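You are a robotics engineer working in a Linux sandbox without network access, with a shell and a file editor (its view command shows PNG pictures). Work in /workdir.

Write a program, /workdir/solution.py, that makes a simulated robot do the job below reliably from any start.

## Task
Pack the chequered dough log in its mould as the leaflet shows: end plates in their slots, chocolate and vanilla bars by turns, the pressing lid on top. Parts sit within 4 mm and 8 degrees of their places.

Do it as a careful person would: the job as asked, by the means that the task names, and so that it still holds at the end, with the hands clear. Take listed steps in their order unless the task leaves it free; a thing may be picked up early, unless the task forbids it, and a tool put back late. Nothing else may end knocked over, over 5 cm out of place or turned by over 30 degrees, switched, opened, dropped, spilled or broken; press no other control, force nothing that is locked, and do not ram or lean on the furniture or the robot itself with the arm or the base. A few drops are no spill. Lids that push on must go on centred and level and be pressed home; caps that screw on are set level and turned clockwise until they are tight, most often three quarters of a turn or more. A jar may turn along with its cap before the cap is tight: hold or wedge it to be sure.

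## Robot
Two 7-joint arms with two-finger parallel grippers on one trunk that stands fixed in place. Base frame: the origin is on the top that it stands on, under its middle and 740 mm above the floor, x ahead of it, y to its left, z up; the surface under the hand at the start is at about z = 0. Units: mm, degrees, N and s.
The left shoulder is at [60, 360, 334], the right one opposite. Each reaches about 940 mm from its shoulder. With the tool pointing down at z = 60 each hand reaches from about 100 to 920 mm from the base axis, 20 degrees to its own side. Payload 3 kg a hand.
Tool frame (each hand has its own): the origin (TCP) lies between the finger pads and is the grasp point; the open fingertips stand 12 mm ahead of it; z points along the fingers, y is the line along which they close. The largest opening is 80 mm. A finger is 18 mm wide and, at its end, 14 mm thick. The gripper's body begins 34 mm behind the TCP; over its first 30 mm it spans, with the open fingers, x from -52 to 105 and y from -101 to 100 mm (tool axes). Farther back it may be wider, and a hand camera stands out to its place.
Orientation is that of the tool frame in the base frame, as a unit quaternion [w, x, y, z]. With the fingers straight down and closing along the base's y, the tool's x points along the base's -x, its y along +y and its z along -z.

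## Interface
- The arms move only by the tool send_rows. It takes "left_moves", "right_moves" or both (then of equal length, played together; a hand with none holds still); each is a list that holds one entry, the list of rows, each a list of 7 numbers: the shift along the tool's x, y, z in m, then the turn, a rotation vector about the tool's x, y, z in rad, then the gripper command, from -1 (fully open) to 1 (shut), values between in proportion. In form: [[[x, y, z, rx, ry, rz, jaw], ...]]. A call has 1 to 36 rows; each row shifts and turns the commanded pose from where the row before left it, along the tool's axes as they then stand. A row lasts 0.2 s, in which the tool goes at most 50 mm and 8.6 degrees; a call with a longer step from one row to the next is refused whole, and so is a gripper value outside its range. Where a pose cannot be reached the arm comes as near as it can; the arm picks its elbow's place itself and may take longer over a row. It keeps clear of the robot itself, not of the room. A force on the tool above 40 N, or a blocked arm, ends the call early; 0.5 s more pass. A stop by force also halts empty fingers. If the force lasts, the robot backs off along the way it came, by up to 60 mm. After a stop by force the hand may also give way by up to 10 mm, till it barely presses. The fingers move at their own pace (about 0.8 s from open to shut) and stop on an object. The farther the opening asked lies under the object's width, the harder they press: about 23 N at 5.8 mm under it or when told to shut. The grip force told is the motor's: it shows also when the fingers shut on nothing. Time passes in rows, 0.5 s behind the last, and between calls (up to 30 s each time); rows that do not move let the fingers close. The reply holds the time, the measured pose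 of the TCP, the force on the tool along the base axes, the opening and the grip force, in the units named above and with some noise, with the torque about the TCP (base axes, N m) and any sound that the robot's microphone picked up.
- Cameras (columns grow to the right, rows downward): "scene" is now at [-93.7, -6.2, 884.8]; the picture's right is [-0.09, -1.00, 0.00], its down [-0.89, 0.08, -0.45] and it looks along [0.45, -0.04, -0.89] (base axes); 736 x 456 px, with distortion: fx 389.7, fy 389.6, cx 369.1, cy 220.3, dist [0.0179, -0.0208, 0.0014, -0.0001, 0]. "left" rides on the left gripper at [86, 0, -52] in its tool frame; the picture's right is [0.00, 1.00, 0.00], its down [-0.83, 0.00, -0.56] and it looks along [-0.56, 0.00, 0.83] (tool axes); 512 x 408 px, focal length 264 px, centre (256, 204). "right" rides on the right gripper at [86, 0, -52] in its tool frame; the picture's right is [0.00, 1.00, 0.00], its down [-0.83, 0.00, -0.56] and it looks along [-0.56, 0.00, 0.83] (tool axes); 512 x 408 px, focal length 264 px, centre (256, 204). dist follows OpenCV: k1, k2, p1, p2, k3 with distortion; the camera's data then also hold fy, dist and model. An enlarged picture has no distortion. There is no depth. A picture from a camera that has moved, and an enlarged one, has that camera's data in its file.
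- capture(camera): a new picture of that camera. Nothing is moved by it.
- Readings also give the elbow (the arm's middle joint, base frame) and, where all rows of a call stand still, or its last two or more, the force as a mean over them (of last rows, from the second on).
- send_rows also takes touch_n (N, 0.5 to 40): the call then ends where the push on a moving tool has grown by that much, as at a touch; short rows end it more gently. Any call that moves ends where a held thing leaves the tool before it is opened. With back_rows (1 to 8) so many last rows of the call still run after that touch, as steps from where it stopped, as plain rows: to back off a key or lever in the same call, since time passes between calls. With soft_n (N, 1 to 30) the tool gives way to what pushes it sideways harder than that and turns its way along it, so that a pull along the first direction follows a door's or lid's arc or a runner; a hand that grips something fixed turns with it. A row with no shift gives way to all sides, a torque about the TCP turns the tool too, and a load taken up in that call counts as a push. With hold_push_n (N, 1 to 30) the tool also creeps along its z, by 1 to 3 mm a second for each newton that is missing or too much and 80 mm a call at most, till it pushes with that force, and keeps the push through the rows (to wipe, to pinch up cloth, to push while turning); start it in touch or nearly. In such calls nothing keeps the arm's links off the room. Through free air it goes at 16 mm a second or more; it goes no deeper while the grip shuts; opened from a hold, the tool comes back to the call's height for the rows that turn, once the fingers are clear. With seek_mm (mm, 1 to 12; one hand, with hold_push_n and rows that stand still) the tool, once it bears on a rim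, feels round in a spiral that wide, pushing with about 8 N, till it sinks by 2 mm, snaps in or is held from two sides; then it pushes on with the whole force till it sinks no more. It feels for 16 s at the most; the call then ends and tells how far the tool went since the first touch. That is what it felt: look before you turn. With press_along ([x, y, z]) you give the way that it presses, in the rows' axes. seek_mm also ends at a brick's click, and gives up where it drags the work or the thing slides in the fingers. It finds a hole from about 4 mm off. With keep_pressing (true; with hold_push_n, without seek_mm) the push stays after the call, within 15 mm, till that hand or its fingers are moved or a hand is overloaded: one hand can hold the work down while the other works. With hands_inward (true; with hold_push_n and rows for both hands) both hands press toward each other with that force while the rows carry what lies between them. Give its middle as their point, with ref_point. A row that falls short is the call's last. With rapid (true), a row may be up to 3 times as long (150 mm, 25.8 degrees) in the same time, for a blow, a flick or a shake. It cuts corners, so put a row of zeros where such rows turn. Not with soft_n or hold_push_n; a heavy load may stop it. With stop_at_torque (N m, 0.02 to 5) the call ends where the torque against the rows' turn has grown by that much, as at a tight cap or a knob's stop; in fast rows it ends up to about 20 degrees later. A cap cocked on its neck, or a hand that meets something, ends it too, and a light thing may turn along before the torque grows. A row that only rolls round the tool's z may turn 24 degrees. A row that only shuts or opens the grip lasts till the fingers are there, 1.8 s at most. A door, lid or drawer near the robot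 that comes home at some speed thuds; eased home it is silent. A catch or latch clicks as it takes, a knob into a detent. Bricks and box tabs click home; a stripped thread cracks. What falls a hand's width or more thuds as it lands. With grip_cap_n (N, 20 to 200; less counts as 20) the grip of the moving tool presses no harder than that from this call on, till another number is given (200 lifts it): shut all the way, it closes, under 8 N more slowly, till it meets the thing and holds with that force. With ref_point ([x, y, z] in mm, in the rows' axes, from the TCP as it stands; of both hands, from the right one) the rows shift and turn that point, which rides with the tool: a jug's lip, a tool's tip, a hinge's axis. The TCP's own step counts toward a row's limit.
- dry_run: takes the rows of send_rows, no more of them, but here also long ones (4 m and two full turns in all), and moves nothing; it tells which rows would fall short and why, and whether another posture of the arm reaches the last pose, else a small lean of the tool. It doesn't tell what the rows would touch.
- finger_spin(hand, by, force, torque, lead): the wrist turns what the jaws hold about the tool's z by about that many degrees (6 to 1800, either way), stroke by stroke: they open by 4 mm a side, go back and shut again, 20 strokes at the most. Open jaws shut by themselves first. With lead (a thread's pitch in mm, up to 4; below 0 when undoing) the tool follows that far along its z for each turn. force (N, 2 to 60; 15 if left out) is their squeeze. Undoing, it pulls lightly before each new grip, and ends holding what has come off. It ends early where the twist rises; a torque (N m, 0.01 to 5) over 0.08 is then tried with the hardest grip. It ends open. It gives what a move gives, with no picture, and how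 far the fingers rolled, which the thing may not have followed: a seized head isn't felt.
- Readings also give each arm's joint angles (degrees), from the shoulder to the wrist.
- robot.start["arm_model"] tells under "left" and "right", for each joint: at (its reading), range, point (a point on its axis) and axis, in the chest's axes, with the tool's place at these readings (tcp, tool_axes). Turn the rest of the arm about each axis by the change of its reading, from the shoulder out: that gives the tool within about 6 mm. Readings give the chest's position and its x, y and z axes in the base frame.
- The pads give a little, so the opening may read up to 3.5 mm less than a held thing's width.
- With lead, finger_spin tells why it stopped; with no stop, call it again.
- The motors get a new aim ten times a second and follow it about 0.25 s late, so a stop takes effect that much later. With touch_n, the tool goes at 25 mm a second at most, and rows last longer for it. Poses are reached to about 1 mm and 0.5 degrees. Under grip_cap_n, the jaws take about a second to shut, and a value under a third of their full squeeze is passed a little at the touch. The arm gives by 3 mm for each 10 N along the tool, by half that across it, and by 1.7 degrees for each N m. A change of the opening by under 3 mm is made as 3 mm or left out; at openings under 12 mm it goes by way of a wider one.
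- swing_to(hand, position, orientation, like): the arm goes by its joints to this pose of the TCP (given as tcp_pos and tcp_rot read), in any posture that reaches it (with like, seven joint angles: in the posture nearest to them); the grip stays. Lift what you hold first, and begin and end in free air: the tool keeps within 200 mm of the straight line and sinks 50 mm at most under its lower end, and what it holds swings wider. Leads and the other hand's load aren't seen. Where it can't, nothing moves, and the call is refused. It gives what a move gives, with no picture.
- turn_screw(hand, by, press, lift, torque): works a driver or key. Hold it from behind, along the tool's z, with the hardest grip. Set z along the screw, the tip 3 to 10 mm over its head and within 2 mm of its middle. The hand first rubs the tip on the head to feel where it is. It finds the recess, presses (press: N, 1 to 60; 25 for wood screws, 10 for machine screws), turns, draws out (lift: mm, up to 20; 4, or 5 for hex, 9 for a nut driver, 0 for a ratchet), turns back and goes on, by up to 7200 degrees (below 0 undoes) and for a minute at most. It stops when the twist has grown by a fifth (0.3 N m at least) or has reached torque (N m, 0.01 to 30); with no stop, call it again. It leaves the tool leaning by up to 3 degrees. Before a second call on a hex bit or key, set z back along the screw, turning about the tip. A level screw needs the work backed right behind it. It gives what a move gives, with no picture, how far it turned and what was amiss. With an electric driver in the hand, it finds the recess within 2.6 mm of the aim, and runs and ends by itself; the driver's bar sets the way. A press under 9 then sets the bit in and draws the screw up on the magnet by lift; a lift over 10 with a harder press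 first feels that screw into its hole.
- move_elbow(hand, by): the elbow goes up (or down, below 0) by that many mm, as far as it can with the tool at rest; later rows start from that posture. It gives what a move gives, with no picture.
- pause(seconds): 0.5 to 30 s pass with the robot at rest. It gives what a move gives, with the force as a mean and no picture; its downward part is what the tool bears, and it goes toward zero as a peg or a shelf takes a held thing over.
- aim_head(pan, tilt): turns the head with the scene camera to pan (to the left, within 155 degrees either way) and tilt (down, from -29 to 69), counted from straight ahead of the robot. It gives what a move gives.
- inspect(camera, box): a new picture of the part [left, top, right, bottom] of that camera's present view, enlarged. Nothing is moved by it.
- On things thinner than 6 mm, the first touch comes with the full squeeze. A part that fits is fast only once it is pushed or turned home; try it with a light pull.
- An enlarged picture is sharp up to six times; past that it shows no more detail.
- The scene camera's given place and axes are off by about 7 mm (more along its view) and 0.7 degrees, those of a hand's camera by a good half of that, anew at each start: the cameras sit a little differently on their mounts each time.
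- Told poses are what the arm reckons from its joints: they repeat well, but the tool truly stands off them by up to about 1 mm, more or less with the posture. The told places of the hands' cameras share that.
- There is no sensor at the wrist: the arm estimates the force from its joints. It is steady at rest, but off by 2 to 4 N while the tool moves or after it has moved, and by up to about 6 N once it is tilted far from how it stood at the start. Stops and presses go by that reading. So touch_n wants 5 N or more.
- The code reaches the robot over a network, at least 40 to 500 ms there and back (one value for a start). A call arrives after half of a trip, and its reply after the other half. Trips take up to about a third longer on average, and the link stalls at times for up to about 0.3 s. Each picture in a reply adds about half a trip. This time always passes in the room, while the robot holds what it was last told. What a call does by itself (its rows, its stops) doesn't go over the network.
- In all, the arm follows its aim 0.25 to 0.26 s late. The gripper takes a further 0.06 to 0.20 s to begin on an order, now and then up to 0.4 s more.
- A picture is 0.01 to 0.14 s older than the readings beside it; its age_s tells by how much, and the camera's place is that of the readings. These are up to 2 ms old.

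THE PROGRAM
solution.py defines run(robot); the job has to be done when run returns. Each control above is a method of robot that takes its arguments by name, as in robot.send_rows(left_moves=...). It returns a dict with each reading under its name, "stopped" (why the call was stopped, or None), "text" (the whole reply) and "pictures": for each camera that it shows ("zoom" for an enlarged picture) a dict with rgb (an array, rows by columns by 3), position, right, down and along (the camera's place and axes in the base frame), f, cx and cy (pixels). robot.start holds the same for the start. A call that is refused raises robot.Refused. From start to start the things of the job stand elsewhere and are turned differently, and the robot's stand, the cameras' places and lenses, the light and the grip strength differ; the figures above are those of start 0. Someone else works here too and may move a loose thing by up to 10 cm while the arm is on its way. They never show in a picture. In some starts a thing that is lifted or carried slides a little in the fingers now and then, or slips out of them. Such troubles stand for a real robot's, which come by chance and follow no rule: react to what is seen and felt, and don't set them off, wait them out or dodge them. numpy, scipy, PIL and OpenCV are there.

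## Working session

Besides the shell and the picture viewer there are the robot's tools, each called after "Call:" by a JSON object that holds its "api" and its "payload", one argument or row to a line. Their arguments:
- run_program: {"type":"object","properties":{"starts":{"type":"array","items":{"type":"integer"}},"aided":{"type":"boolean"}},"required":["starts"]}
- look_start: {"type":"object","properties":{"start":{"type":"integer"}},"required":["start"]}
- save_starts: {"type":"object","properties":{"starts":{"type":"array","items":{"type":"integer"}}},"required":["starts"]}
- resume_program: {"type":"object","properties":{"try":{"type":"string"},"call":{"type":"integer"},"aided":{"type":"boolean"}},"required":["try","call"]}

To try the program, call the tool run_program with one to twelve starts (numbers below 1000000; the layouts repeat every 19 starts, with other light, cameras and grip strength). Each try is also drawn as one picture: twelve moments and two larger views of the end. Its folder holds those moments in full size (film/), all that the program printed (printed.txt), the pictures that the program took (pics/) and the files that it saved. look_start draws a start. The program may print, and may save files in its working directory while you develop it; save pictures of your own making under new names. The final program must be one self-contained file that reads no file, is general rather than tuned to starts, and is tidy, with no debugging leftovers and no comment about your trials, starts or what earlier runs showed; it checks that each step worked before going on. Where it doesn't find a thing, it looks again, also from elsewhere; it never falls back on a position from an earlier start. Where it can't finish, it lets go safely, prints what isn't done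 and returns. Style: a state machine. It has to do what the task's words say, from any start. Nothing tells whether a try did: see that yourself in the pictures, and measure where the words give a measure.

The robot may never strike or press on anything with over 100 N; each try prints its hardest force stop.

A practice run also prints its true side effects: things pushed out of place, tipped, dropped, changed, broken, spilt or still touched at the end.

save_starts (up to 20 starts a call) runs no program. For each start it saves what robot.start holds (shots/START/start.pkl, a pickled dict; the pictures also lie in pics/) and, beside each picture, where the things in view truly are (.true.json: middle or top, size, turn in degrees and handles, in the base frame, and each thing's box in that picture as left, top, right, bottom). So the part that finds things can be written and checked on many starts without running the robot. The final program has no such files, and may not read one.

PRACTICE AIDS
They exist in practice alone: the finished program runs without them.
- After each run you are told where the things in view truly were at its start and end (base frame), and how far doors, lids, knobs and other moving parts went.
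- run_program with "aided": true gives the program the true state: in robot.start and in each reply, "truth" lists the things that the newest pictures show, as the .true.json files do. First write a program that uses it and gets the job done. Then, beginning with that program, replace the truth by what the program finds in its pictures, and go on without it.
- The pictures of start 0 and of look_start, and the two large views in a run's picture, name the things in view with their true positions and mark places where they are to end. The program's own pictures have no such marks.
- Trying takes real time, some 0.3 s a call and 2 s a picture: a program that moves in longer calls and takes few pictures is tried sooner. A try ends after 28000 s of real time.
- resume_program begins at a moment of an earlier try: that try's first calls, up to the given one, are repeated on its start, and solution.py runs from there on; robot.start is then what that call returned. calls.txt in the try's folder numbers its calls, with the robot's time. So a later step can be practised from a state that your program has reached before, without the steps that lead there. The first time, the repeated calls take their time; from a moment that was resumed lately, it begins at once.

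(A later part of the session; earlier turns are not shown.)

View /workdir/runs/002_start1/pics/000_scene.png

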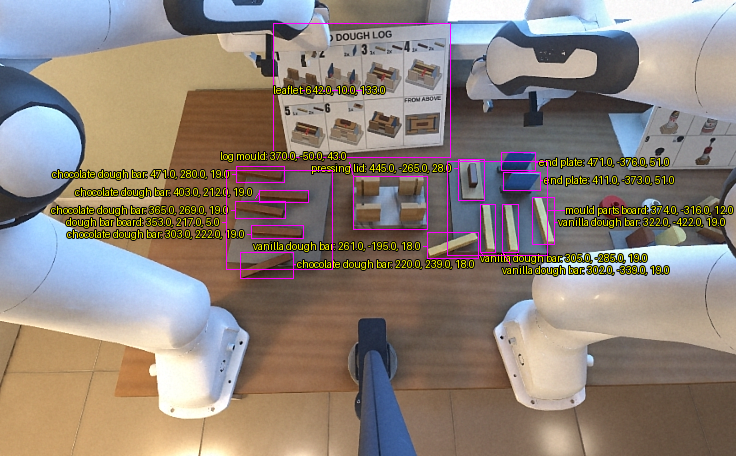

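```bash
cd /workdir; python3 -c "
import json
for s in range(19):
    d=json.load(open(f'shots/{s}/pics/000_scene.true.json'))
    print('---',s)
    for t in d['things']:
        print('  ',t['name'][:22].ljust(22),t['centre'],t['size'],t['yaw'],t['tilt'],t['foot_top_z'],{k:v for k,v in t.items() if k not in('name','centre','size','yaw','tilt','foot_top_z','box')} or '')
" | head -330
```

```text
--- 0
   chocolate dough bar    [262.0, 254.0, 19.0] [120.0, 18.0, 18.0] -74.0 0 [10.0, 28.0] 
   vanilla dough bar      [292.0, -94.0, 19.0] [120.0, 18.0, 18.0] -18.0 0 [10.0, 28.0] 
   chocolate dough bar    [319.0, 328.0, 19.0] [120.0, 18.0, 18.0] -94.0 0 [10.0, 28.0] 
   vanilla dough bar      [274.0, -172.0, 19.0] [120.0, 18.0, 18.0] -4.0 0 [10.0, 28.0] 
   chocolate dough bar    [372.0, 232.0, 19.0] [120.0, 18.0, 18.0] -180.0 0 [10.0, 28.0] 
   vanilla dough bar      [271.0, -226.0, 19.0] [120.0, 18.0, 18.0] -4.0 0 [10.0, 28.0] 
   chocolate dough bar    [419.0, 321.0, 19.0] [120.0, 18.0, 18.0] -94.0 0 [10.0, 28.0] 
   vanilla dough bar      [259.0, -312.0, 19.0] [120.0, 18.0, 18.0] 88.0 9 [0.0, 37.0] 
   chocolate dough bar    [488.0, 198.0, 18.0] [120.0, 18.0, 18.0] 99.0 9 [0.0, 36.0] 
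   end plate              [379.0, -261.0, 51.0] [65.0, 5.0, 82.0] -94.0 0 [10.0, 92.0] 
   end plate              [439.0, -265.0, 51.0] [65.0, 5.0, 82.0] -94.0 0 [10.0, 92.0] 
   pressing lid           [418.0, -175.0, 28.0] [120.0, 54.0, 36.0] 167.0 0 [10.0, 46.0] 
   leaflet                [656.0, 74.0, 133.0] [420.0, 193.0, 265.0] -91.0 0 [0.0, 265.0] 
   dough bar board        [369.0, 324.0, 5.0] [220.0, 260.0, 10.0] -94.0 0 [0.0, 10.0] 
   log mould              [370.0, 50.0, 43.0] [180.0, 110.0, 86.0] -90.0 0 [0.0, 86.0] 
   mould parts board      [342.0, -203.0, 12.0] [220.0, 260.0, 24.0] -94.0 0 [0.0, 24.0] 
--- 1
   chocolate dough bar    [220.0, 239.0, 18.0] [120.0, 18.0, 18.0] 108.0 17 [0.0, 37.0] 
   vanilla dough bar      [261.0, -195.0, 18.0] [120.0, 18.0, 18.0] -73.0 9 [0.0, 37.0] 
   chocolate dough bar    [303.0, 222.0, 19.0] [120.0, 18.0, 18.0] -95.0 0 [10.0, 28.0] 
   vanilla dough bar      [305.0, -285.0, 19.0] [120.0, 18.0, 18.0] -3.0 0 [10.0, 28.0] 
   chocolate dough bar    [365.0, 269.0, 19.0] [120.0, 18.0, 18.0] -102.0 0 [10.0, 28.0] 
   vanilla dough bar      [302.0, -339.0, 19.0] [120.0, 18.0, 18.0] -3.0 0 [10.0, 28.0] 
   chocolate dough bar    [403.0, 212.0, 19.0] [120.0, 18.0, 18.0] -95.0 0 [10.0, 28.0] 
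   vanilla dough bar      [322.0, -422.0, 19.0] [120.0, 18.0, 18.0] -177.0 0 [10.0, 28.0] 
   chocolate dough bar    [471.0, 280.0, 19.0] [120.0, 18.0, 18.0] 79.0 0 [10.0, 28.0] 
   end plate              [411.0, -373.0, 51.0] [65.0, 5.0, 82.0] -93.0 0 [10.0, 92.0] 
   end plate              [471.0, -376.0, 51.0] [65.0, 5.0, 82.0] -93.0 0 [10.0, 92.0] 
   pressing lid           [445.0, -265.0, 28.0] [120.0, 54.0, 36.0] -3.0 0 [10.0, 46.0] 
   mould parts board      [374.0, -316.0, 12.0] [220.0, 260.0, 24.0] -93.0 0 [0.0, 24.0] 
   leaflet                [642.0, 10.0, 133.0] [420.0, 193.0, 265.0] -86.0 0 [0.0, 265.0] 
   log mould              [370.0, -50.0, 43.0] [180.0, 110.0, 86.0] -90.0 0 [0.0, 86.0] 
   dough bar board        [353.0, 217.0, 5.0] [220.0, 260.0, 10.0] -95.0 0 [0.0, 10.0] 
--- 2
   chocolate dough bar    [270.0, 112.0, 9.0] [120.0, 18.0, 18.0] -176.0 0 [0.0, 18.0] 
   vanilla dough bar      [222.0, -207.0, 19.0] [120.0, 18.0, 18.0] -166.0 9 [0.0, 37.0] 
   chocolate dough bar    [304.0, 244.0, 19.0] [120.0, 18.0, 18.0] -84.0 0 [10.0, 28.0] 
   vanilla dough bar      [289.0, -280.0, 19.0] [120.0, 18.0, 18.0] 3.0 0 [10.0, 28.0] 
   chocolate dough bar    [353.0, 249.0, 19.0] [120.0, 18.0, 18.0] -84.0 0 [10.0, 28.0] 
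   vanilla dough bar      [291.0, -334.0, 19.0] [120.0, 18.0, 18.0] 3.0 0 [10.0, 28.0] 
   chocolate dough bar    [384.0, 270.0, 19.0] [120.0, 18.0, 18.0] -84.0 0 [10.0, 28.0] 
   vanilla dough bar      [222.0, -423.0, 9.0] [120.0, 18.0, 18.0] -90.0 0 [0.0, 18.0] 
   chocolate dough bar    [462.0, 260.0, 19.0] [120.0, 18.0, 18.0] -84.0 0 [10.0, 28.0] 
   end plate              [402.0, -357.0, 51.0] [65.0, 5.0, 82.0] -87.0 0 [10.0, 92.0] 
   end plate              [462.0, -354.0, 51.0] [65.0, 5.0, 82.0] -87.0 0 [10.0, 92.0] 
   pressing lid           [400.0, -227.0, 28.0] [120.0, 54.0, 36.0] 95.0 0 [10.0, 46.0] 
   leaflet                [639.0, -43.0, 133.0] [420.0, 193.0, 265.0] -96.0 0 [0.0, 265.0] 
   mould parts board      [360.0, -304.0, 12.0] [220.0, 260.0, 24.0] -87.0 0 [0.0, 24.0] 
   log mould              [370.0, -50.0, 43.0] [180.0, 110.0, 86.0] -90.0 0 [0.0, 86.0] 
   dough bar board        [353.0, 249.0, 5.0] [220.0, 260.0, 10.0] -84.0 0 [0.0, 10.0] 
--- 3
   chocolate dough bar    [204.0, 248.0, 9.0] [120.0, 18.0, 18.0] -106.0 90 [0.0, 18.0] 
   vanilla dough bar      [255.0, -296.0, 18.0] [120.0, 18.0, 18.0] 81.0 9 [0.0, 36.0] 
   chocolate dough bar    [297.0, 142.0, 19.0] [120.0, 18.0, 18.0] -97.0 0 [10.0, 28.0] 
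   vanilla dough bar      [306.0, -386.0, 19.0] [120.0, 18.0, 18.0] 1.0 0 [10.0, 28.0] 
   chocolate dough bar    [346.0, 136.0, 19.0] [120.0, 18.0, 18.0] -97.0 0 [10.0, 28.0] 
   vanilla dough bar      [307.0, -440.0, 19.0] [120.0, 18.0, 18.0] 1.0 0 [10.0, 28.0] 
   chocolate dough bar    [396.0, 130.0, 19.0] [120.0, 18.0, 18.0] -97.0 0 [10.0, 28.0] 
   vanilla dough bar      [308.0, -493.0, 19.0] [120.0, 18.0, 18.0] 1.0 0 [10.0, 28.0] 
   chocolate dough bar    [402.0, 22.0, 19.0] [120.0, 18.0, 18.0] -28.0 0 [10.0, 28.0] 
   end plate              [418.0, -465.0, 51.0] [65.0, 5.0, 82.0] -89.0 0 [10.0, 92.0] 
   end plate              [478.0, -464.0, 51.0] [65.0, 5.0, 82.0] -89.0 0 [10.0, 92.0] 
   pressing lid           [443.0, -354.0, 28.0] [120.0, 54.0, 36.0] 1.0 0 [10.0, 46.0] 
   mould parts board      [376.0, -411.0, 12.0] [220.0, 260.0, 24.0] -89.0 0 [0.0, 24.0] 
   leaflet                [635.0, -212.0, 133.0] [420.0, 193.0, 265.0] -92.0 0 [0.0, 265.0] 
   log mould              [370.0, -150.0, 43.0] [180.0, 110.0, 86.0] -90.0 0 [0.0, 86.0] 
   dough bar board        [346.0, 136.0, 5.0] [220.0, 260.0, 10.0] -97.0 0 [0.0, 10.0] 
--- 4
   chocolate dough bar    [223.0, 182.0, 18.0] [120.0, 18.0, 18.0] 91.0 8 [0.0, 35.0] 
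   vanilla dough bar      [253.0, -107.0, 19.0] [120.0, 18.0, 18.0] 172.0 0 [10.0, 28.0] 
   chocolate dough bar    [285.0, 294.0, 19.0] [120.0, 18.0, 18.0] -121.0 0 [10.0, 28.0] 
   vanilla dough bar      [281.0, -175.0, 19.0] [120.0, 18.0, 18.0] 6.0 0 [10.0, 28.0] 
   chocolate dough bar    [350.0, 306.0, 19.0] [120.0, 18.0, 18.0] -89.0 0 [10.0, 28.0] 
   vanilla dough bar      [286.0, -229.0, 19.0] [120.0, 18.0, 18.0] 6.0 0 [10.0, 28.0] 
   chocolate dough bar    [392.0, 227.0, 19.0] [120.0, 18.0, 18.0] 94.0 0 [10.0, 28.0] 
   vanilla dough bar      [228.0, -329.0, 17.0] [120.0, 18.0, 18.0] -138.0 11 [0.0, 34.0] 
   chocolate dough bar    [485.0, 327.0, 18.0] [120.0, 18.0, 18.0] -131.0 12 [0.0, 36.0] 
   end plate              [398.0, -246.0, 51.0] [65.0, 5.0, 82.0] -84.0 0 [10.0, 92.0] 
   end plate              [458.0, -240.0, 51.0] [65.0, 5.0, 82.0] -84.0 0 [10.0, 92.0] 
   pressing lid           [416.0, -134.0, 28.0] [120.0, 54.0, 36.0] 6.0 0 [10.0, 46.0] 
   leaflet                [646.0, 25.0, 133.0] [420.0, 193.0, 265.0] -92.0 0 [0.0, 265.0] 
   mould parts board      [353.0, -195.0, 12.0] [220.0, 260.0, 24.0] -84.0 0 [0.0, 24.0] 
   log mould              [370.0, 50.0, 43.0] [180.0, 110.0, 86.0] -90.0 0 [0.0, 86.0] 
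   dough bar board        [350.0, 306.0, 5.0] [220.0, 260.0, 10.0] -89.0 0 [0.0, 10.0] 
--- 5
   chocolate dough bar    [265.0, 209.0, 19.0] [120.0, 18.0, 18.0] 3.0 0 [10.0, 28.0] 
   vanilla dough bar      [221.0, -124.0, 19.0] [120.0, 18.0, 18.0] -30.0 11 [0.0, 38.0] 
   chocolate dough bar    [308.0, 305.0, 19.0] [120.0, 18.0, 18.0] -84.0 0 [10.0, 28.0] 
   vanilla dough bar      [293.0, -186.0, 19.0] [120.0, 18.0, 18.0] 9.0 0 [10.0, 28.0] 
   chocolate dough bar    [358.0, 310.0, 19.0] [120.0, 18.0, 18.0] -84.0 0 [10.0, 28.0] 
   vanilla dough bar      [301.0, -239.0, 19.0] [120.0, 18.0, 18.0] 9.0 0 [10.0, 28.0] 
   chocolate dough bar    [408.0, 315.0, 19.0] [120.0, 18.0, 18.0] -84.0 0 [10.0, 28.0] 
   vanilla dough bar      [309.0, -291.0, 19.0] [120.0, 18.0, 18.0] 9.0 0 [10.0, 28.0] 
   chocolate dough bar    [488.0, 270.0, 19.0] [120.0, 18.0, 18.0] -90.0 0 [10.0, 28.0] 
   end plate              [414.0, -250.0, 51.0] [65.0, 5.0, 82.0] -81.0 0 [10.0, 92.0] 
   end plate              [474.0, -241.0, 51.0] [65.0, 5.0, 82.0] -81.0 0 [10.0, 92.0] 
   pressing lid           [425.0, -137.0, 28.0] [120.0, 54.0, 36.0] 9.0 0 [10.0, 46.0] 
   leaflet                [652.0, 97.0, 133.0] [420.0, 193.0, 265.0] -92.0 0 [0.0, 265.0] 
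   mould parts board      [366.0, -202.0, 12.0] [220.0, 260.0, 24.0] -81.0 0 [0.0, 24.0] 
   dough bar board        [358.0, 310.0, 5.0] [220.0, 260.0, 10.0] -84.0 0 [0.0, 10.0] 
   log mould              [370.0, 50.0, 43.0] [180.0, 110.0, 86.0] -90.0 0 [0.0, 86.0] 
--- 6
   chocolate dough bar    [253.0, 272.0, 19.0] [120.0, 18.0, 18.0] 100.0 0 [10.0, 28.0] 
   vanilla dough bar      [276.0, -248.0, 19.0] [120.0, 18.0, 18.0] 6.0 0 [10.0, 28.0] 
   chocolate dough bar    [309.0, 243.0, 19.0] [120.0, 18.0, 18.0] -84.0 0 [10.0, 28.0] 
   vanilla dough bar      [282.0, -300.0, 19.0] [120.0, 18.0, 18.0] 6.0 0 [10.0, 28.0] 
   chocolate dough bar    [358.0, 248.0, 19.0] [120.0, 18.0, 18.0] -84.0 0 [10.0, 28.0] 
   vanilla dough bar      [255.0, -352.0, 19.0] [120.0, 18.0, 18.0] -2.0 0 [10.0, 28.0] 
   chocolate dough bar    [408.0, 253.0, 19.0] [120.0, 18.0, 18.0] -84.0 0 [10.0, 28.0] 
   vanilla dough bar      [294.0, -407.0, 19.0] [120.0, 18.0, 18.0] 6.0 0 [10.0, 28.0] 
   chocolate dough bar    [476.0, 239.0, 19.0] [120.0, 18.0, 18.0] 94.0 0 [10.0, 28.0] 
   end plate              [401.0, -369.0, 51.0] [65.0, 5.0, 82.0] -84.0 0 [10.0, 92.0] 
   end plate              [460.0, -363.0, 51.0] [65.0, 5.0, 82.0] -84.0 0 [10.0, 92.0] 
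   pressing lid           [401.0, -255.0, 28.0] [120.0, 54.0, 36.0] 86.0 0 [10.0, 46.0] 
   dough bar board        [358.0, 248.0, 5.0] [220.0, 260.0, 10.0] -84.0 0 [0.0, 10.0] 
   leaflet                [615.0, -85.0, 133.0] [420.0, 193.0, 265.0] -90.0 0 [0.0, 265.0] 
   log mould              [370.0, -50.0, 43.0] [180.0, 110.0, 86.0] -90.0 0 [0.0, 86.0] 
   mould parts board      [355.0, -319.0, 12.0] [220.0, 260.0, 24.0] -84.0 0 [0.0, 24.0] 
--- 7
   chocolate dough bar    [267.0, 396.0, 19.0] [120.0, 18.0, 18.0] -93.0 0 [10.0, 28.0] 
   vanilla dough bar      [297.0, -79.0, 19.0] [120.0, 18.0, 18.0] 2.0 0 [10.0, 28.0] 
   chocolate dough bar    [317.0, 393.0, 19.0] [120.0, 18.0, 18.0] -93.0 0 [10.0, 28.0] 
   vanilla dough bar      [299.0, -132.0, 19.0] [120.0, 18.0, 18.0] 2.0 0 [10.0, 28.0] 
   chocolate dough bar    [367.0, 391.0, 19.0] [120.0, 18.0, 18.0] -93.0 0 [10.0, 28.0] 
   vanilla dough bar      [274.0, -190.0, 19.0] [120.0, 18.0, 18.0] -175.0 0 [10.0, 28.0] 
   chocolate dough bar    [433.0, 405.0, 19.0] [120.0, 18.0, 18.0] -118.0 0 [10.0, 28.0] 
   vanilla dough bar      [280.0, -268.0, 19.0] [120.0, 18.0, 18.0] -128.0 0 [10.0, 28.0] 
   chocolate dough bar    [512.0, 263.0, 9.0] [120.0, 18.0, 18.0] -104.0 90 [0.0, 18.0] 
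   end plate              [412.0, -210.0, 51.0] [65.0, 5.0, 82.0] -88.0 0 [10.0, 92.0] 
   end plate              [472.0, -208.0, 51.0] [65.0, 5.0, 82.0] -88.0 0 [10.0, 92.0] 
   pressing lid           [436.0, -99.0, 28.0] [120.0, 54.0, 36.0] 2.0 0 [10.0, 46.0] 
   leaflet                [654.0, 65.0, 133.0] [420.0, 193.0, 265.0] -93.0 0 [0.0, 265.0] 
   dough bar board        [367.0, 391.0, 5.0] [220.0, 260.0, 10.0] -93.0 0 [0.0, 10.0] 
   mould parts board      [370.0, -156.0, 12.0] [220.0, 260.0, 24.0] -88.0 0 [0.0, 24.0] 
   log mould              [370.0, 100.0, 43.0] [180.0, 110.0, 86.0] -90.0 0 [0.0, 86.0] 
--- 8
   chocolate dough bar    [271.0, 234.0, 19.0] [120.0, 18.0, 18.0] -97.0 0 [10.0, 28.0] 
   vanilla dough bar      [300.0, -215.0, 19.0] [120.0, 18.0, 18.0] -8.0 0 [10.0, 28.0] 
   chocolate dough bar    [321.0, 228.0, 19.0] [120.0, 18.0, 18.0] -97.0 0 [10.0, 28.0] 
   vanilla dough bar      [292.0, -267.0, 19.0] [120.0, 18.0, 18.0] -8.0 0 [10.0, 28.0] 
   chocolate dough bar    [371.0, 222.0, 19.0] [120.0, 18.0, 18.0] -97.0 0 [10.0, 28.0] 
   vanilla dough bar      [284.0, -321.0, 19.0] [120.0, 18.0, 18.0] -8.0 0 [10.0, 28.0] 
   chocolate dough bar    [429.0, 143.0, 19.0] [120.0, 18.0, 18.0] -94.0 0 [10.0, 28.0] 
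   vanilla dough bar      [266.0, -399.0, 19.0] [120.0, 18.0, 18.0] -171.0 0 [10.0, 28.0] 
   chocolate dough bar    [474.0, 278.0, 19.0] [120.0, 18.0, 18.0] -157.0 0 [10.0, 28.0] 
   end plate              [389.0, -365.0, 51.0] [65.0, 5.0, 82.0] -98.0 0 [10.0, 92.0] 
   end plate              [448.0, -373.0, 51.0] [65.0, 5.0, 82.0] -98.0 0 [10.0, 92.0] 
   pressing lid           [433.0, -260.0, 28.0] [120.0, 54.0, 36.0] -8.0 0 [10.0, 46.0] 
   mould parts board      [358.0, -304.0, 12.0] [220.0, 260.0, 24.0] -98.0 0 [0.0, 24.0] 
   leaflet                [641.0, -83.0, 133.0] [420.0, 193.0, 265.0] -93.0 0 [0.0, 265.0] 
   barrel cap             [360.0, -610.0, 13.0] [58.0, 58.0, 25.0] -90.0 0 [0.0, 25.0] 
   log mould              [370.0, -50.0, 43.0] [180.0, 110.0, 86.0] -90.0 0 [0.0, 86.0] 
--- 9
   chocolate dough bar    [203.0, 210.0, 19.0] [120.0, 18.0, 18.0] 90.0 0 [10.0, 28.0] 
   vanilla dough bar      [181.0, -109.0, 19.0] [120.0, 18.0, 18.0] 72.0 10 [0.0, 37.0] 
   chocolate dough bar    [261.0, 279.0, 19.0] [120.0, 18.0, 18.0] -92.0 0 [10.0, 28.0] 
   vanilla dough bar      [232.0, -193.0, 19.0] [120.0, 18.0, 18.0] 3.0 0 [10.0, 28.0] 
   chocolate dough bar    [311.0, 277.0, 19.0] [120.0, 18.0, 18.0] -92.0 0 [10.0, 28.0] 
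   vanilla dough bar      [251.0, -232.0, 19.0] [120.0, 18.0, 18.0] 178.0 0 [10.0, 28.0] 
   chocolate dough bar    [355.0, 356.0, 19.0] [120.0, 18.0, 18.0] 89.0 0 [10.0, 28.0] 
   vanilla dough bar      [214.0, -310.0, 19.0] [120.0, 18.0, 18.0] 177.0 0 [10.0, 28.0] 
   chocolate dough bar    [442.0, 336.0, 19.0] [120.0, 18.0, 18.0] 133.0 0 [10.0, 28.0] 
   end plate              [345.0, -270.0, 51.0] [65.0, 5.0, 82.0] -87.0 0 [10.0, 92.0] 
   end plate              [405.0, -267.0, 51.0] [65.0, 5.0, 82.0] -87.0 0 [10.0, 92.0] 
   pressing lid           [368.0, -159.0, 28.0] [120.0, 54.0, 36.0] 3.0 0 [10.0, 46.0] 
   leaflet                [581.0, -9.0, 133.0] [420.0, 193.0, 265.0] -85.0 0 [0.0, 265.0] 
   dough bar board        [311.0, 277.0, 5.0] [220.0, 260.0, 10.0] -92.0 0 [0.0, 10.0] 
   mould parts board      [303.0, -217.0, 12.0] [220.0, 260.0, 24.0] -87.0 0 [0.0, 24.0] 
   log mould              [320.0, 50.0, 43.0] [180.0, 110.0, 86.0] -90.0 0 [0.0, 86.0] 
--- 10
   chocolate dough bar    [256.0, 257.0, 19.0] [120.0, 18.0, 18.0] -75.0 0 [10.0, 28.0] 
   vanilla dough bar      [243.0, -96.0, 9.0] [120.0, 18.0, 18.0] -175.0 90 [0.0, 18.0] 
   chocolate dough bar    [277.0, 386.0, 19.0] [120.0, 18.0, 18.0] -141.0 0 [10.0, 28.0] 
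   vanilla dough bar      [294.0, -198.0, 19.0] [120.0, 18.0, 18.0] 5.0 0 [10.0, 28.0] 
   chocolate dough bar    [360.0, 320.0, 19.0] [120.0, 18.0, 18.0] -92.0 0 [10.0, 28.0] 
   vanilla dough bar      [299.0, -252.0, 19.0] [120.0, 18.0, 18.0] 5.0 0 [10.0, 28.0] 
   chocolate dough bar    [410.0, 318.0, 19.0] [120.0, 18.0, 18.0] -92.0 0 [10.0, 28.0] 
   vanilla dough bar      [307.0, -320.0, 19.0] [120.0, 18.0, 18.0] 151.0 0 [10.0, 28.0] 
   chocolate dough bar    [438.0, 210.0, 19.0] [120.0, 18.0, 18.0] -29.0 0 [10.0, 28.0] 
   end plate              [411.0, -270.0, 51.0] [65.0, 5.0, 82.0] -85.0 0 [10.0, 92.0] 
   end plate              [471.0, -264.0, 51.0] [65.0, 5.0, 82.0] -85.0 0 [10.0, 92.0] 
   pressing lid           [401.0, -96.0, 26.0] [120.0, 54.0, 36.0] -161.0 13 [0.0, 53.0] 
   leaflet                [651.0, 127.0, 133.0] [420.0, 193.0, 265.0] -89.0 0 [0.0, 265.0] 
   mould parts board      [366.0, -219.0, 12.0] [220.0, 260.0, 24.0] -85.0 0 [0.0, 24.0] 
   dough bar board        [360.0, 320.0, 5.0] [220.0, 260.0, 10.0] -92.0 0 [0.0, 10.0] 
   log mould              [370.0, 50.0, 43.0] [180.0, 110.0, 86.0] -90.0 0 [0.0, 86.0] 
--- 11
   chocolate dough bar    [224.0, 264.0, 9.0] [120.0, 18.0, 18.0] 80.0 90 [0.0, 18.0] 
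   vanilla dough bar      [276.0, -196.0, 19.0] [120.0, 18.0, 18.0] 19.0 0 [10.0, 28.0] 
   chocolate dough bar    [319.0, 201.0, 19.0] [120.0, 18.0, 18.0] -94.0 0 [10.0, 28.0] 
   vanilla dough bar      [297.0, -270.0, 19.0] [120.0, 18.0, 18.0] -11.0 0 [10.0, 28.0] 
   chocolate dough bar    [369.0, 198.0, 19.0] [120.0, 18.0, 18.0] -94.0 0 [10.0, 28.0] 
   vanilla dough bar      [287.0, -323.0, 19.0] [120.0, 18.0, 18.0] -11.0 0 [10.0, 28.0] 
   chocolate dough bar    [410.0, 150.0, 19.0] [120.0, 18.0, 18.0] -98.0 0 [10.0, 28.0] 
   vanilla dough bar      [225.0, -388.0, 19.0] [120.0, 18.0, 18.0] -146.0 0 [10.0, 28.0] 
   chocolate dough bar    [480.0, 264.0, 19.0] [120.0, 18.0, 18.0] -79.0 0 [10.0, 28.0] 
   end plate              [389.0, -371.0, 51.0] [65.0, 5.0, 82.0] -101.0 0 [10.0, 92.0] 
   end plate              [448.0, -383.0, 51.0] [65.0, 5.0, 82.0] -101.0 0 [10.0, 92.0] 
   pressing lid           [447.0, -221.0, 28.0] [120.0, 54.0, 36.0] -14.0 0 [10.0, 46.0] 
   leaflet                [644.0, -76.0, 133.0] [420.0, 193.0, 265.0] -91.0 0 [0.0, 265.0] 
   mould parts board      [360.0, -310.0, 12.0] [220.0, 260.0, 24.0] -101.0 0 [0.0, 24.0] 
   log mould              [370.0, -50.0, 43.0] [180.0, 110.0, 86.0] -90.0 0 [0.0, 86.0] 
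   dough bar board        [369.0, 198.0, 5.0] [220.0, 260.0, 10.0] -94.0 0 [0.0, 10.0] 
--- 12
   chocolate dough bar    [249.0, 284.0, 19.0] [120.0, 18.0, 18.0] 69.0 0 [10.0, 28.0] 
   vanilla dough bar      [258.0, -208.0, 19.0] [120.0, 18.0, 18.0] -34.0 0 [10.0, 28.0] 
   chocolate dough bar    [262.0, 152.0, 19.0] [120.0, 18.0, 18.0] -6.0 0 [10.0, 28.0] 
   vanilla dough bar      [290.0, -283.0, 19.0] [120.0, 18.0, 18.0] 0.0 0 [10.0, 28.0] 
   chocolate dough bar    [362.0, 204.0, 19.0] [120.0, 18.0, 18.0] -92.0 0 [10.0, 28.0] 
   vanilla dough bar      [290.0, -337.0, 19.0] [120.0, 18.0, 18.0] 0.0 0 [10.0, 28.0] 
   chocolate dough bar    [421.0, 245.0, 19.0] [120.0, 18.0, 18.0] 90.0 0 [10.0, 28.0] 
   vanilla dough bar      [224.0, -420.0, 18.0] [120.0, 18.0, 18.0] -138.0 11 [0.0, 36.0] 
   chocolate dough bar    [488.0, 134.0, 19.0] [120.0, 18.0, 18.0] -79.0 0 [10.0, 28.0] 
   end plate              [400.0, -365.0, 51.0] [65.0, 5.0, 82.0] -90.0 0 [10.0, 92.0] 
   end plate              [460.0, -365.0, 51.0] [65.0, 5.0, 82.0] -90.0 0 [10.0, 92.0] 
   pressing lid           [449.0, -221.0, 28.0] [120.0, 54.0, 36.0] 155.0 0 [10.0, 46.0] 
   leaflet                [636.0, -101.0, 133.0] [420.0, 193.0, 265.0] -92.0 0 [0.0, 265.0] 
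   mould parts board      [360.0, -310.0, 12.0] [220.0, 260.0, 24.0] -90.0 0 [0.0, 24.0] 
   log mould              [370.0, -50.0, 43.0] [180.0, 110.0, 86.0] -90.0 0 [0.0, 86.0] 
--- 13
   chocolate dough bar    [235.0, 311.0, 19.0] [120.0, 18.0, 18.0] 131.0 14 [0.0, 38.0] 
   vanilla dough bar      [301.0, -101.0, 19.0] [120.0, 18.0, 18.0] 135.0 13 [0.0, 37.0] 
   chocolate dough bar    [314.0, 354.0, 19.0] [120.0, 18.0, 18.0] -86.0 0 [10.0, 28.0] 
   vanilla dough bar      [306.0, -187.0, 19.0] [120.0, 18.0, 18.0] -4.0 0 [10.0, 28.0] 
   chocolate dough bar    [364.0, 358.0, 19.0] [120.0, 18.0, 18.0] -86.0 0 [10.0, 28.0] 
   vanilla dough bar      [301.0, -241.0, 19.0] [120.0, 18.0, 18.0] -4.0 0 [10.0, 28.0] 
   chocolate dough bar    [414.0, 362.0, 19.0] [120.0, 18.0, 18.0] -86.0 0 [10.0, 28.0] 
   vanilla dough bar      [254.0, -327.0, 17.0] [120.0, 18.0, 18.0] -25.0 18 [0.0, 35.0] 
   chocolate dough bar    [438.0, 267.0, 19.0] [120.0, 18.0, 18.0] -3.0 0 [10.0, 28.0] 
   end plate              [409.0, -277.0, 51.0] [65.0, 5.0, 82.0] -94.0 0 [10.0, 92.0] 
   end plate              [469.0, -282.0, 51.0] [65.0, 5.0, 82.0] -94.0 0 [10.0, 92.0] 
   pressing lid           [447.0, -141.0, 28.0] [120.0, 54.0, 36.0] -147.0 0 [10.0, 46.0] 
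   leaflet                [625.0, 79.0, 133.0] [420.0, 193.0, 265.0] -90.0 0 [0.0, 265.0] 
   dough bar board        [364.0, 358.0, 5.0] [220.0, 260.0, 10.0] -86.0 0 [0.0, 10.0] 
   mould parts board      [373.0, -220.0, 12.0] [220.0, 260.0, 24.0] -94.0 0 [0.0, 24.0] 
   log mould              [370.0, 50.0, 43.0] [180.0, 110.0, 86.0] -90.0 0 [0.0, 86.0] 
--- 14
   chocolate dough bar    [256.0, 284.0, 19.0] [120.0, 18.0, 18.0] -123.0 0 [10.0, 28.0] 
   vanilla dough bar      [238.0, -219.0, 19.0] [120.0, 18.0, 18.0] 155.0 0 [10.0, 28.0] 
   chocolate dough bar    [312.0, 197.0, 19.0] [120.0, 18.0, 18.0] -96.0 0 [10.0, 28.0] 
   vanilla dough bar      [290.0, -283.0, 19.0] [120.0, 18.0, 18.0] 0.0 0 [10.0, 28.0] 
   chocolate dough bar    [362.0, 191.0, 19.0] [120.0, 18.0, 18.0] -96.0 0 [10.0, 28.0] 
   vanilla dough bar      [298.0, -339.0, 19.0] [120.0, 18.0, 18.0] 176.0 0 [10.0, 28.0] 
   chocolate dough bar    [411.0, 186.0, 19.0] [120.0, 18.0, 18.0] -96.0 0 [10.0, 28.0] 
   vanilla dough bar      [255.0, -426.0, 18.0] [120.0, 18.0, 18.0] -103.0 9 [0.0, 36.0] 
   chocolate dough bar    [501.0, 232.0, 18.0] [120.0, 18.0, 18.0] -142.0 11 [0.0, 37.0] 
   end plate              [400.0, -365.0, 51.0] [65.0, 5.0, 82.0] -90.0 0 [10.0, 92.0] 
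   end plate              [460.0, -365.0, 51.0] [65.0, 5.0, 82.0] -90.0 0 [10.0, 92.0] 
   pressing lid           [446.0, -226.0, 28.0] [120.0, 54.0, 36.0] 9.0 0 [10.0, 46.0] 
   leaflet                [636.0, -65.0, 133.0] [420.0, 193.0, 265.0] -88.0 0 [0.0, 265.0] 
   mould parts board      [360.0, -310.0, 12.0] [220.0, 260.0, 24.0] -90.0 0 [0.0, 24.0] 
   dough bar board        [362.0, 191.0, 5.0] [220.0, 260.0, 10.0] -96.0 0 [0.0, 10.0] 
   log mould              [370.0, -50.0, 43.0] [180.0, 110.0, 86.0] -90.0 0 [0.0, 86.0] 
--- 15
   chocolate dough bar    [191.0, 244.0, 18.0] [120.0, 18.0, 18.0] 74.0 9 [0.0, 37.0] 
   vanilla dough bar      [184.0, -35.0, 9.0] [120.0, 18.0, 18.0] 4.0 90 [0.0, 18.0] 
   chocolate dough bar    [244.0, 401.0, 19.0] [120.0, 18.0, 18.0] -55.0 0 [10.0, 28.0] 
   vanilla dough bar      [252.0, -137.0, 19.0] [120.0, 18.0, 18.0] 1.0 0 [10.0, 28.0] 
   chocolate dough bar    [295.0, 287.0, 19.0] [120.0, 18.0, 18.0] 150.0 0 [10.0, 28.0] 
   vanilla dough bar      [264.0, -191.0, 19.0] [120.0, 18.0, 18.0] -169.0 0 [10.0, 28.0] 
   chocolate dough bar    [374.0, 434.0, 19.0] [120.0, 18.0, 18.0] 73.0 0 [10.0, 28.0] 
   vanilla dough bar      [188.0, -255.0, 18.0] [120.0, 18.0, 18.0] 22.0 9 [0.0, 36.0] 
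   chocolate dough bar    [419.0, 281.0, 19.0] [120.0, 18.0, 18.0] -102.0 0 [10.0, 28.0] 
   end plate              [364.0, -216.0, 51.0] [65.0, 5.0, 82.0] -89.0 0 [10.0, 92.0] 
   end plate              [424.0, -215.0, 51.0] [65.0, 5.0, 82.0] -89.0 0 [10.0, 92.0] 
   pressing lid           [394.0, -67.0, 28.0] [120.0, 54.0, 36.0] 25.0 0 [10.0, 46.0] 
   leaflet                [580.0, 84.0, 133.0] [420.0, 193.0, 265.0] -90.0 0 [0.0, 265.0] 
   dough bar board        [308.0, 369.0, 5.0] [220.0, 260.0, 10.0] -86.0 0 [0.0, 10.0] 
   log mould              [320.0, 100.0, 43.0] [180.0, 110.0, 86.0] -90.0 0 [0.0, 86.0] 
--- 16
   chocolate dough bar    [247.0, 354.0, 19.0] [120.0, 18.0, 18.0] 98.0 0 [10.0, 28.0] 
   vanilla dough bar      [309.0, -181.0, 19.0] [120.0, 18.0, 18.0] -6.0 0 [10.0, 28.0] 
   chocolate dough bar    [310.0, 258.0, 19.0] [120.0, 18.0, 18.0] -98.0 0 [10.0, 28.0] 
   vanilla dough bar      [303.0, -233.0, 19.0] [120.0, 18.0, 18.0] -6.0 0 [10.0, 28.0] 
   chocolate dough bar    [367.0, 256.0, 19.0] [120.0, 18.0, 18.0] -89.0 0 [10.0, 28.0] 
   vanilla dough bar      [297.0, -287.0, 19.0] [120.0, 18.0, 18.0] -6.0 0 [10.0, 28.0] 
   chocolate dough bar    [419.0, 261.0, 19.0] [120.0, 18.0, 18.0] -105.0 0 [10.0, 28.0] 
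   vanilla dough bar      [216.0, -363.0, 17.0] [120.0, 18.0, 18.0] 49.0 11 [0.0, 34.0] 
   chocolate dough bar    [472.0, 244.0, 19.0] [120.0, 18.0, 18.0] -104.0 0 [10.0, 28.0] 
   end plate              [403.0, -327.0, 51.0] [65.0, 5.0, 82.0] -96.0 0 [10.0, 92.0] 
   end plate              [463.0, -334.0, 51.0] [65.0, 5.0, 82.0] -96.0 0 [10.0, 92.0] 
   pressing lid           [448.0, -203.0, 28.0] [120.0, 54.0, 36.0] 117.0 0 [10.0, 46.0] 
   mould parts board      [370.0, -268.0, 12.0] [220.0, 260.0, 24.0] -96.0 0 [0.0, 24.0] 
   leaflet                [632.0, 33.0, 133.0] [420.0, 193.0, 265.0] -89.0 0 [0.0, 265.0] 
   dough bar board        [359.0, 251.0, 5.0] [220.0, 260.0, 10.0] -98.0 0 [0.0, 10.0] 
   log mould              [370.0, 0.0, 43.0] [180.0, 110.0, 86.0] -90.0 0 [0.0, 86.0] 
--- 17
   chocolate dough bar    [243.0, 230.0, 19.0] [120.0, 18.0, 18.0] -109.0 0 [10.0, 28.0] 
   vanilla dough bar      [290.0, -130.0, 19.0] [120.0, 18.0, 18.0] 0.0 0 [10.0, 28.0] 
   chocolate dough bar    [287.0, 370.0, 19.0] [120.0, 18.0, 18.0] -110.0 0 [10.0, 28.0] 
   vanilla dough bar      [249.0, -172.0, 19.0] [120.0, 18.0, 18.0] -8.0 0 [10.0, 28.0] 
   chocolate dough bar    [368.0, 327.0, 19.0] [120.0, 18.0, 18.0] -93.0 0 [10.0, 28.0] 
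   vanilla dough bar      [232.0, -246.0, 19.0] [120.0, 18.0, 18.0] 165.0 0 [10.0, 28.0] 
   chocolate dough bar    [430.0, 265.0, 19.0] [120.0, 18.0, 18.0] 61.0 0 [10.0, 28.0] 
   vanilla dough bar      [315.0, -315.0, 19.0] [120.0, 18.0, 18.0] 18.0 0 [10.0, 28.0] 
   chocolate dough bar    [499.0, 400.0, 19.0] [120.0, 18.0, 18.0] 38.0 0 [10.0, 28.0] 
   end plate              [400.0, -265.0, 51.0] [65.0, 5.0, 82.0] -90.0 0 [10.0, 92.0] 
   end plate              [460.0, -265.0, 51.0] [65.0, 5.0, 82.0] -90.0 0 [10.0, 92.0] 
   pressing lid           [398.0, -116.0, 28.0] [120.0, 54.0, 36.0] -85.0 0 [10.0, 46.0] 
   leaflet                [632.0, 17.0, 133.0] [420.0, 193.0, 265.0] -87.0 0 [0.0, 265.0] 
   mould parts board      [360.0, -210.0, 12.0] [220.0, 260.0, 24.0] -90.0 0 [0.0, 24.0] 
   dough bar board        [368.0, 327.0, 5.0] [220.0, 260.0, 10.0] -93.0 0 [0.0, 10.0] 
   log mould              [370.0, 50.0, 43.0] [180.0, 110.0, 86.0] -90.0 0 [0.0, 86.0] 
--- 18
   chocolate dough bar    [205.0, 240.0, 9.0] [120.0, 18.0, 18.0] -87.0 90 [0.0, 18.0] 
   vanilla dough bar      [238.0, -237.0, 19.0] [120.0, 18.0, 18.0] -110.0 10 [0.0, 37.0] 
   chocolate dough bar    [312.0, 189.0, 19.0] [120.0, 18.0, 18.0] -86.0 0 [10.0, 28.0] 
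   vanilla dough bar      [284.0, -315.0, 19.0] [120.0, 18.0, 18.0] 13.0 0 [10.0, 28.0] 
   chocolate dough bar    [362.0, 192.0, 19.0] [120.0, 18.0, 18.0] -86.0 0 [10.0, 28.0] 
   vanilla dough bar      [296.0, -367.0, 19.0] [120.0, 18.0, 18.0] 13.0 0 [10.0, 28.0] 
   chocolate dough bar    [412.0, 195.0, 19.0] [120.0, 18.0, 18.0] -86.0 0 [10.0, 28.0] 
   vanilla dough bar      [308.0, -419.0, 19.0] [120.0, 18.0, 18.0] 13.0 0 [10.0, 28.0] 
   chocolate dough bar    [456.0, 231.0, 19.0] [120.0, 18.0, 18.0] 101.0 0 [10.0, 28.0] 
   end plate              [409.0, -369.0, 51.0] [65.0, 5.0, 82.0] -77.0 0 [10.0, 92.0] 
   end plate              [468.0, -355.0, 51.0] [65.0, 5.0, 82.0] -77.0 0 [10.0, 92.0] 
   pressing lid           [433.0, -278.0, 28.0] [120.0, 54.0, 36.0] 12.0 0 [10.0, 46.0] 
   leaflet                [638.0, 7.0, 133.0] [420.0, 193.0, 265.0] -86.0 0 [0.0, 265.0] 
   dough bar board        [362.0, 192.0, 5.0] [220.0, 260.0, 10.0] -86.0 0 [0.0, 10.0] 
   mould parts board      [358.0, -325.0, 12.0] [220.0, 260.0, 24.0] -77.0 0 [0.0, 24.0] 
   log mould              [370.0, -50.0, 43.0] [180.0, 110.0, 86.0] -90.0 0 [0.0, 86.0] 
```

```bash
cd /workdir; mkdir -p dev; python3 -c "
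import cv2,numpy as np
ims=[cv2.imread(f'shots/{s}/pics/000_scene.png') for s in range(19)]
for k,(a,b) in enumerate([(0,6),(6,12),(12,18)]):
    rows=[np.hstack(ims[i:i+2]) for i in range(a,b,2)]
    cv2.imwrite(f'dev/m{k}.png',np.vstack(rows))
"; python3 -m pip list 2>/dev/null; python3 -c "import cv2,scipy,numpy;print(cv2.__version__,scipy.__version__,numpy.__version__)"
```

```text
4.12.0 1.16.1 2.3.5
```

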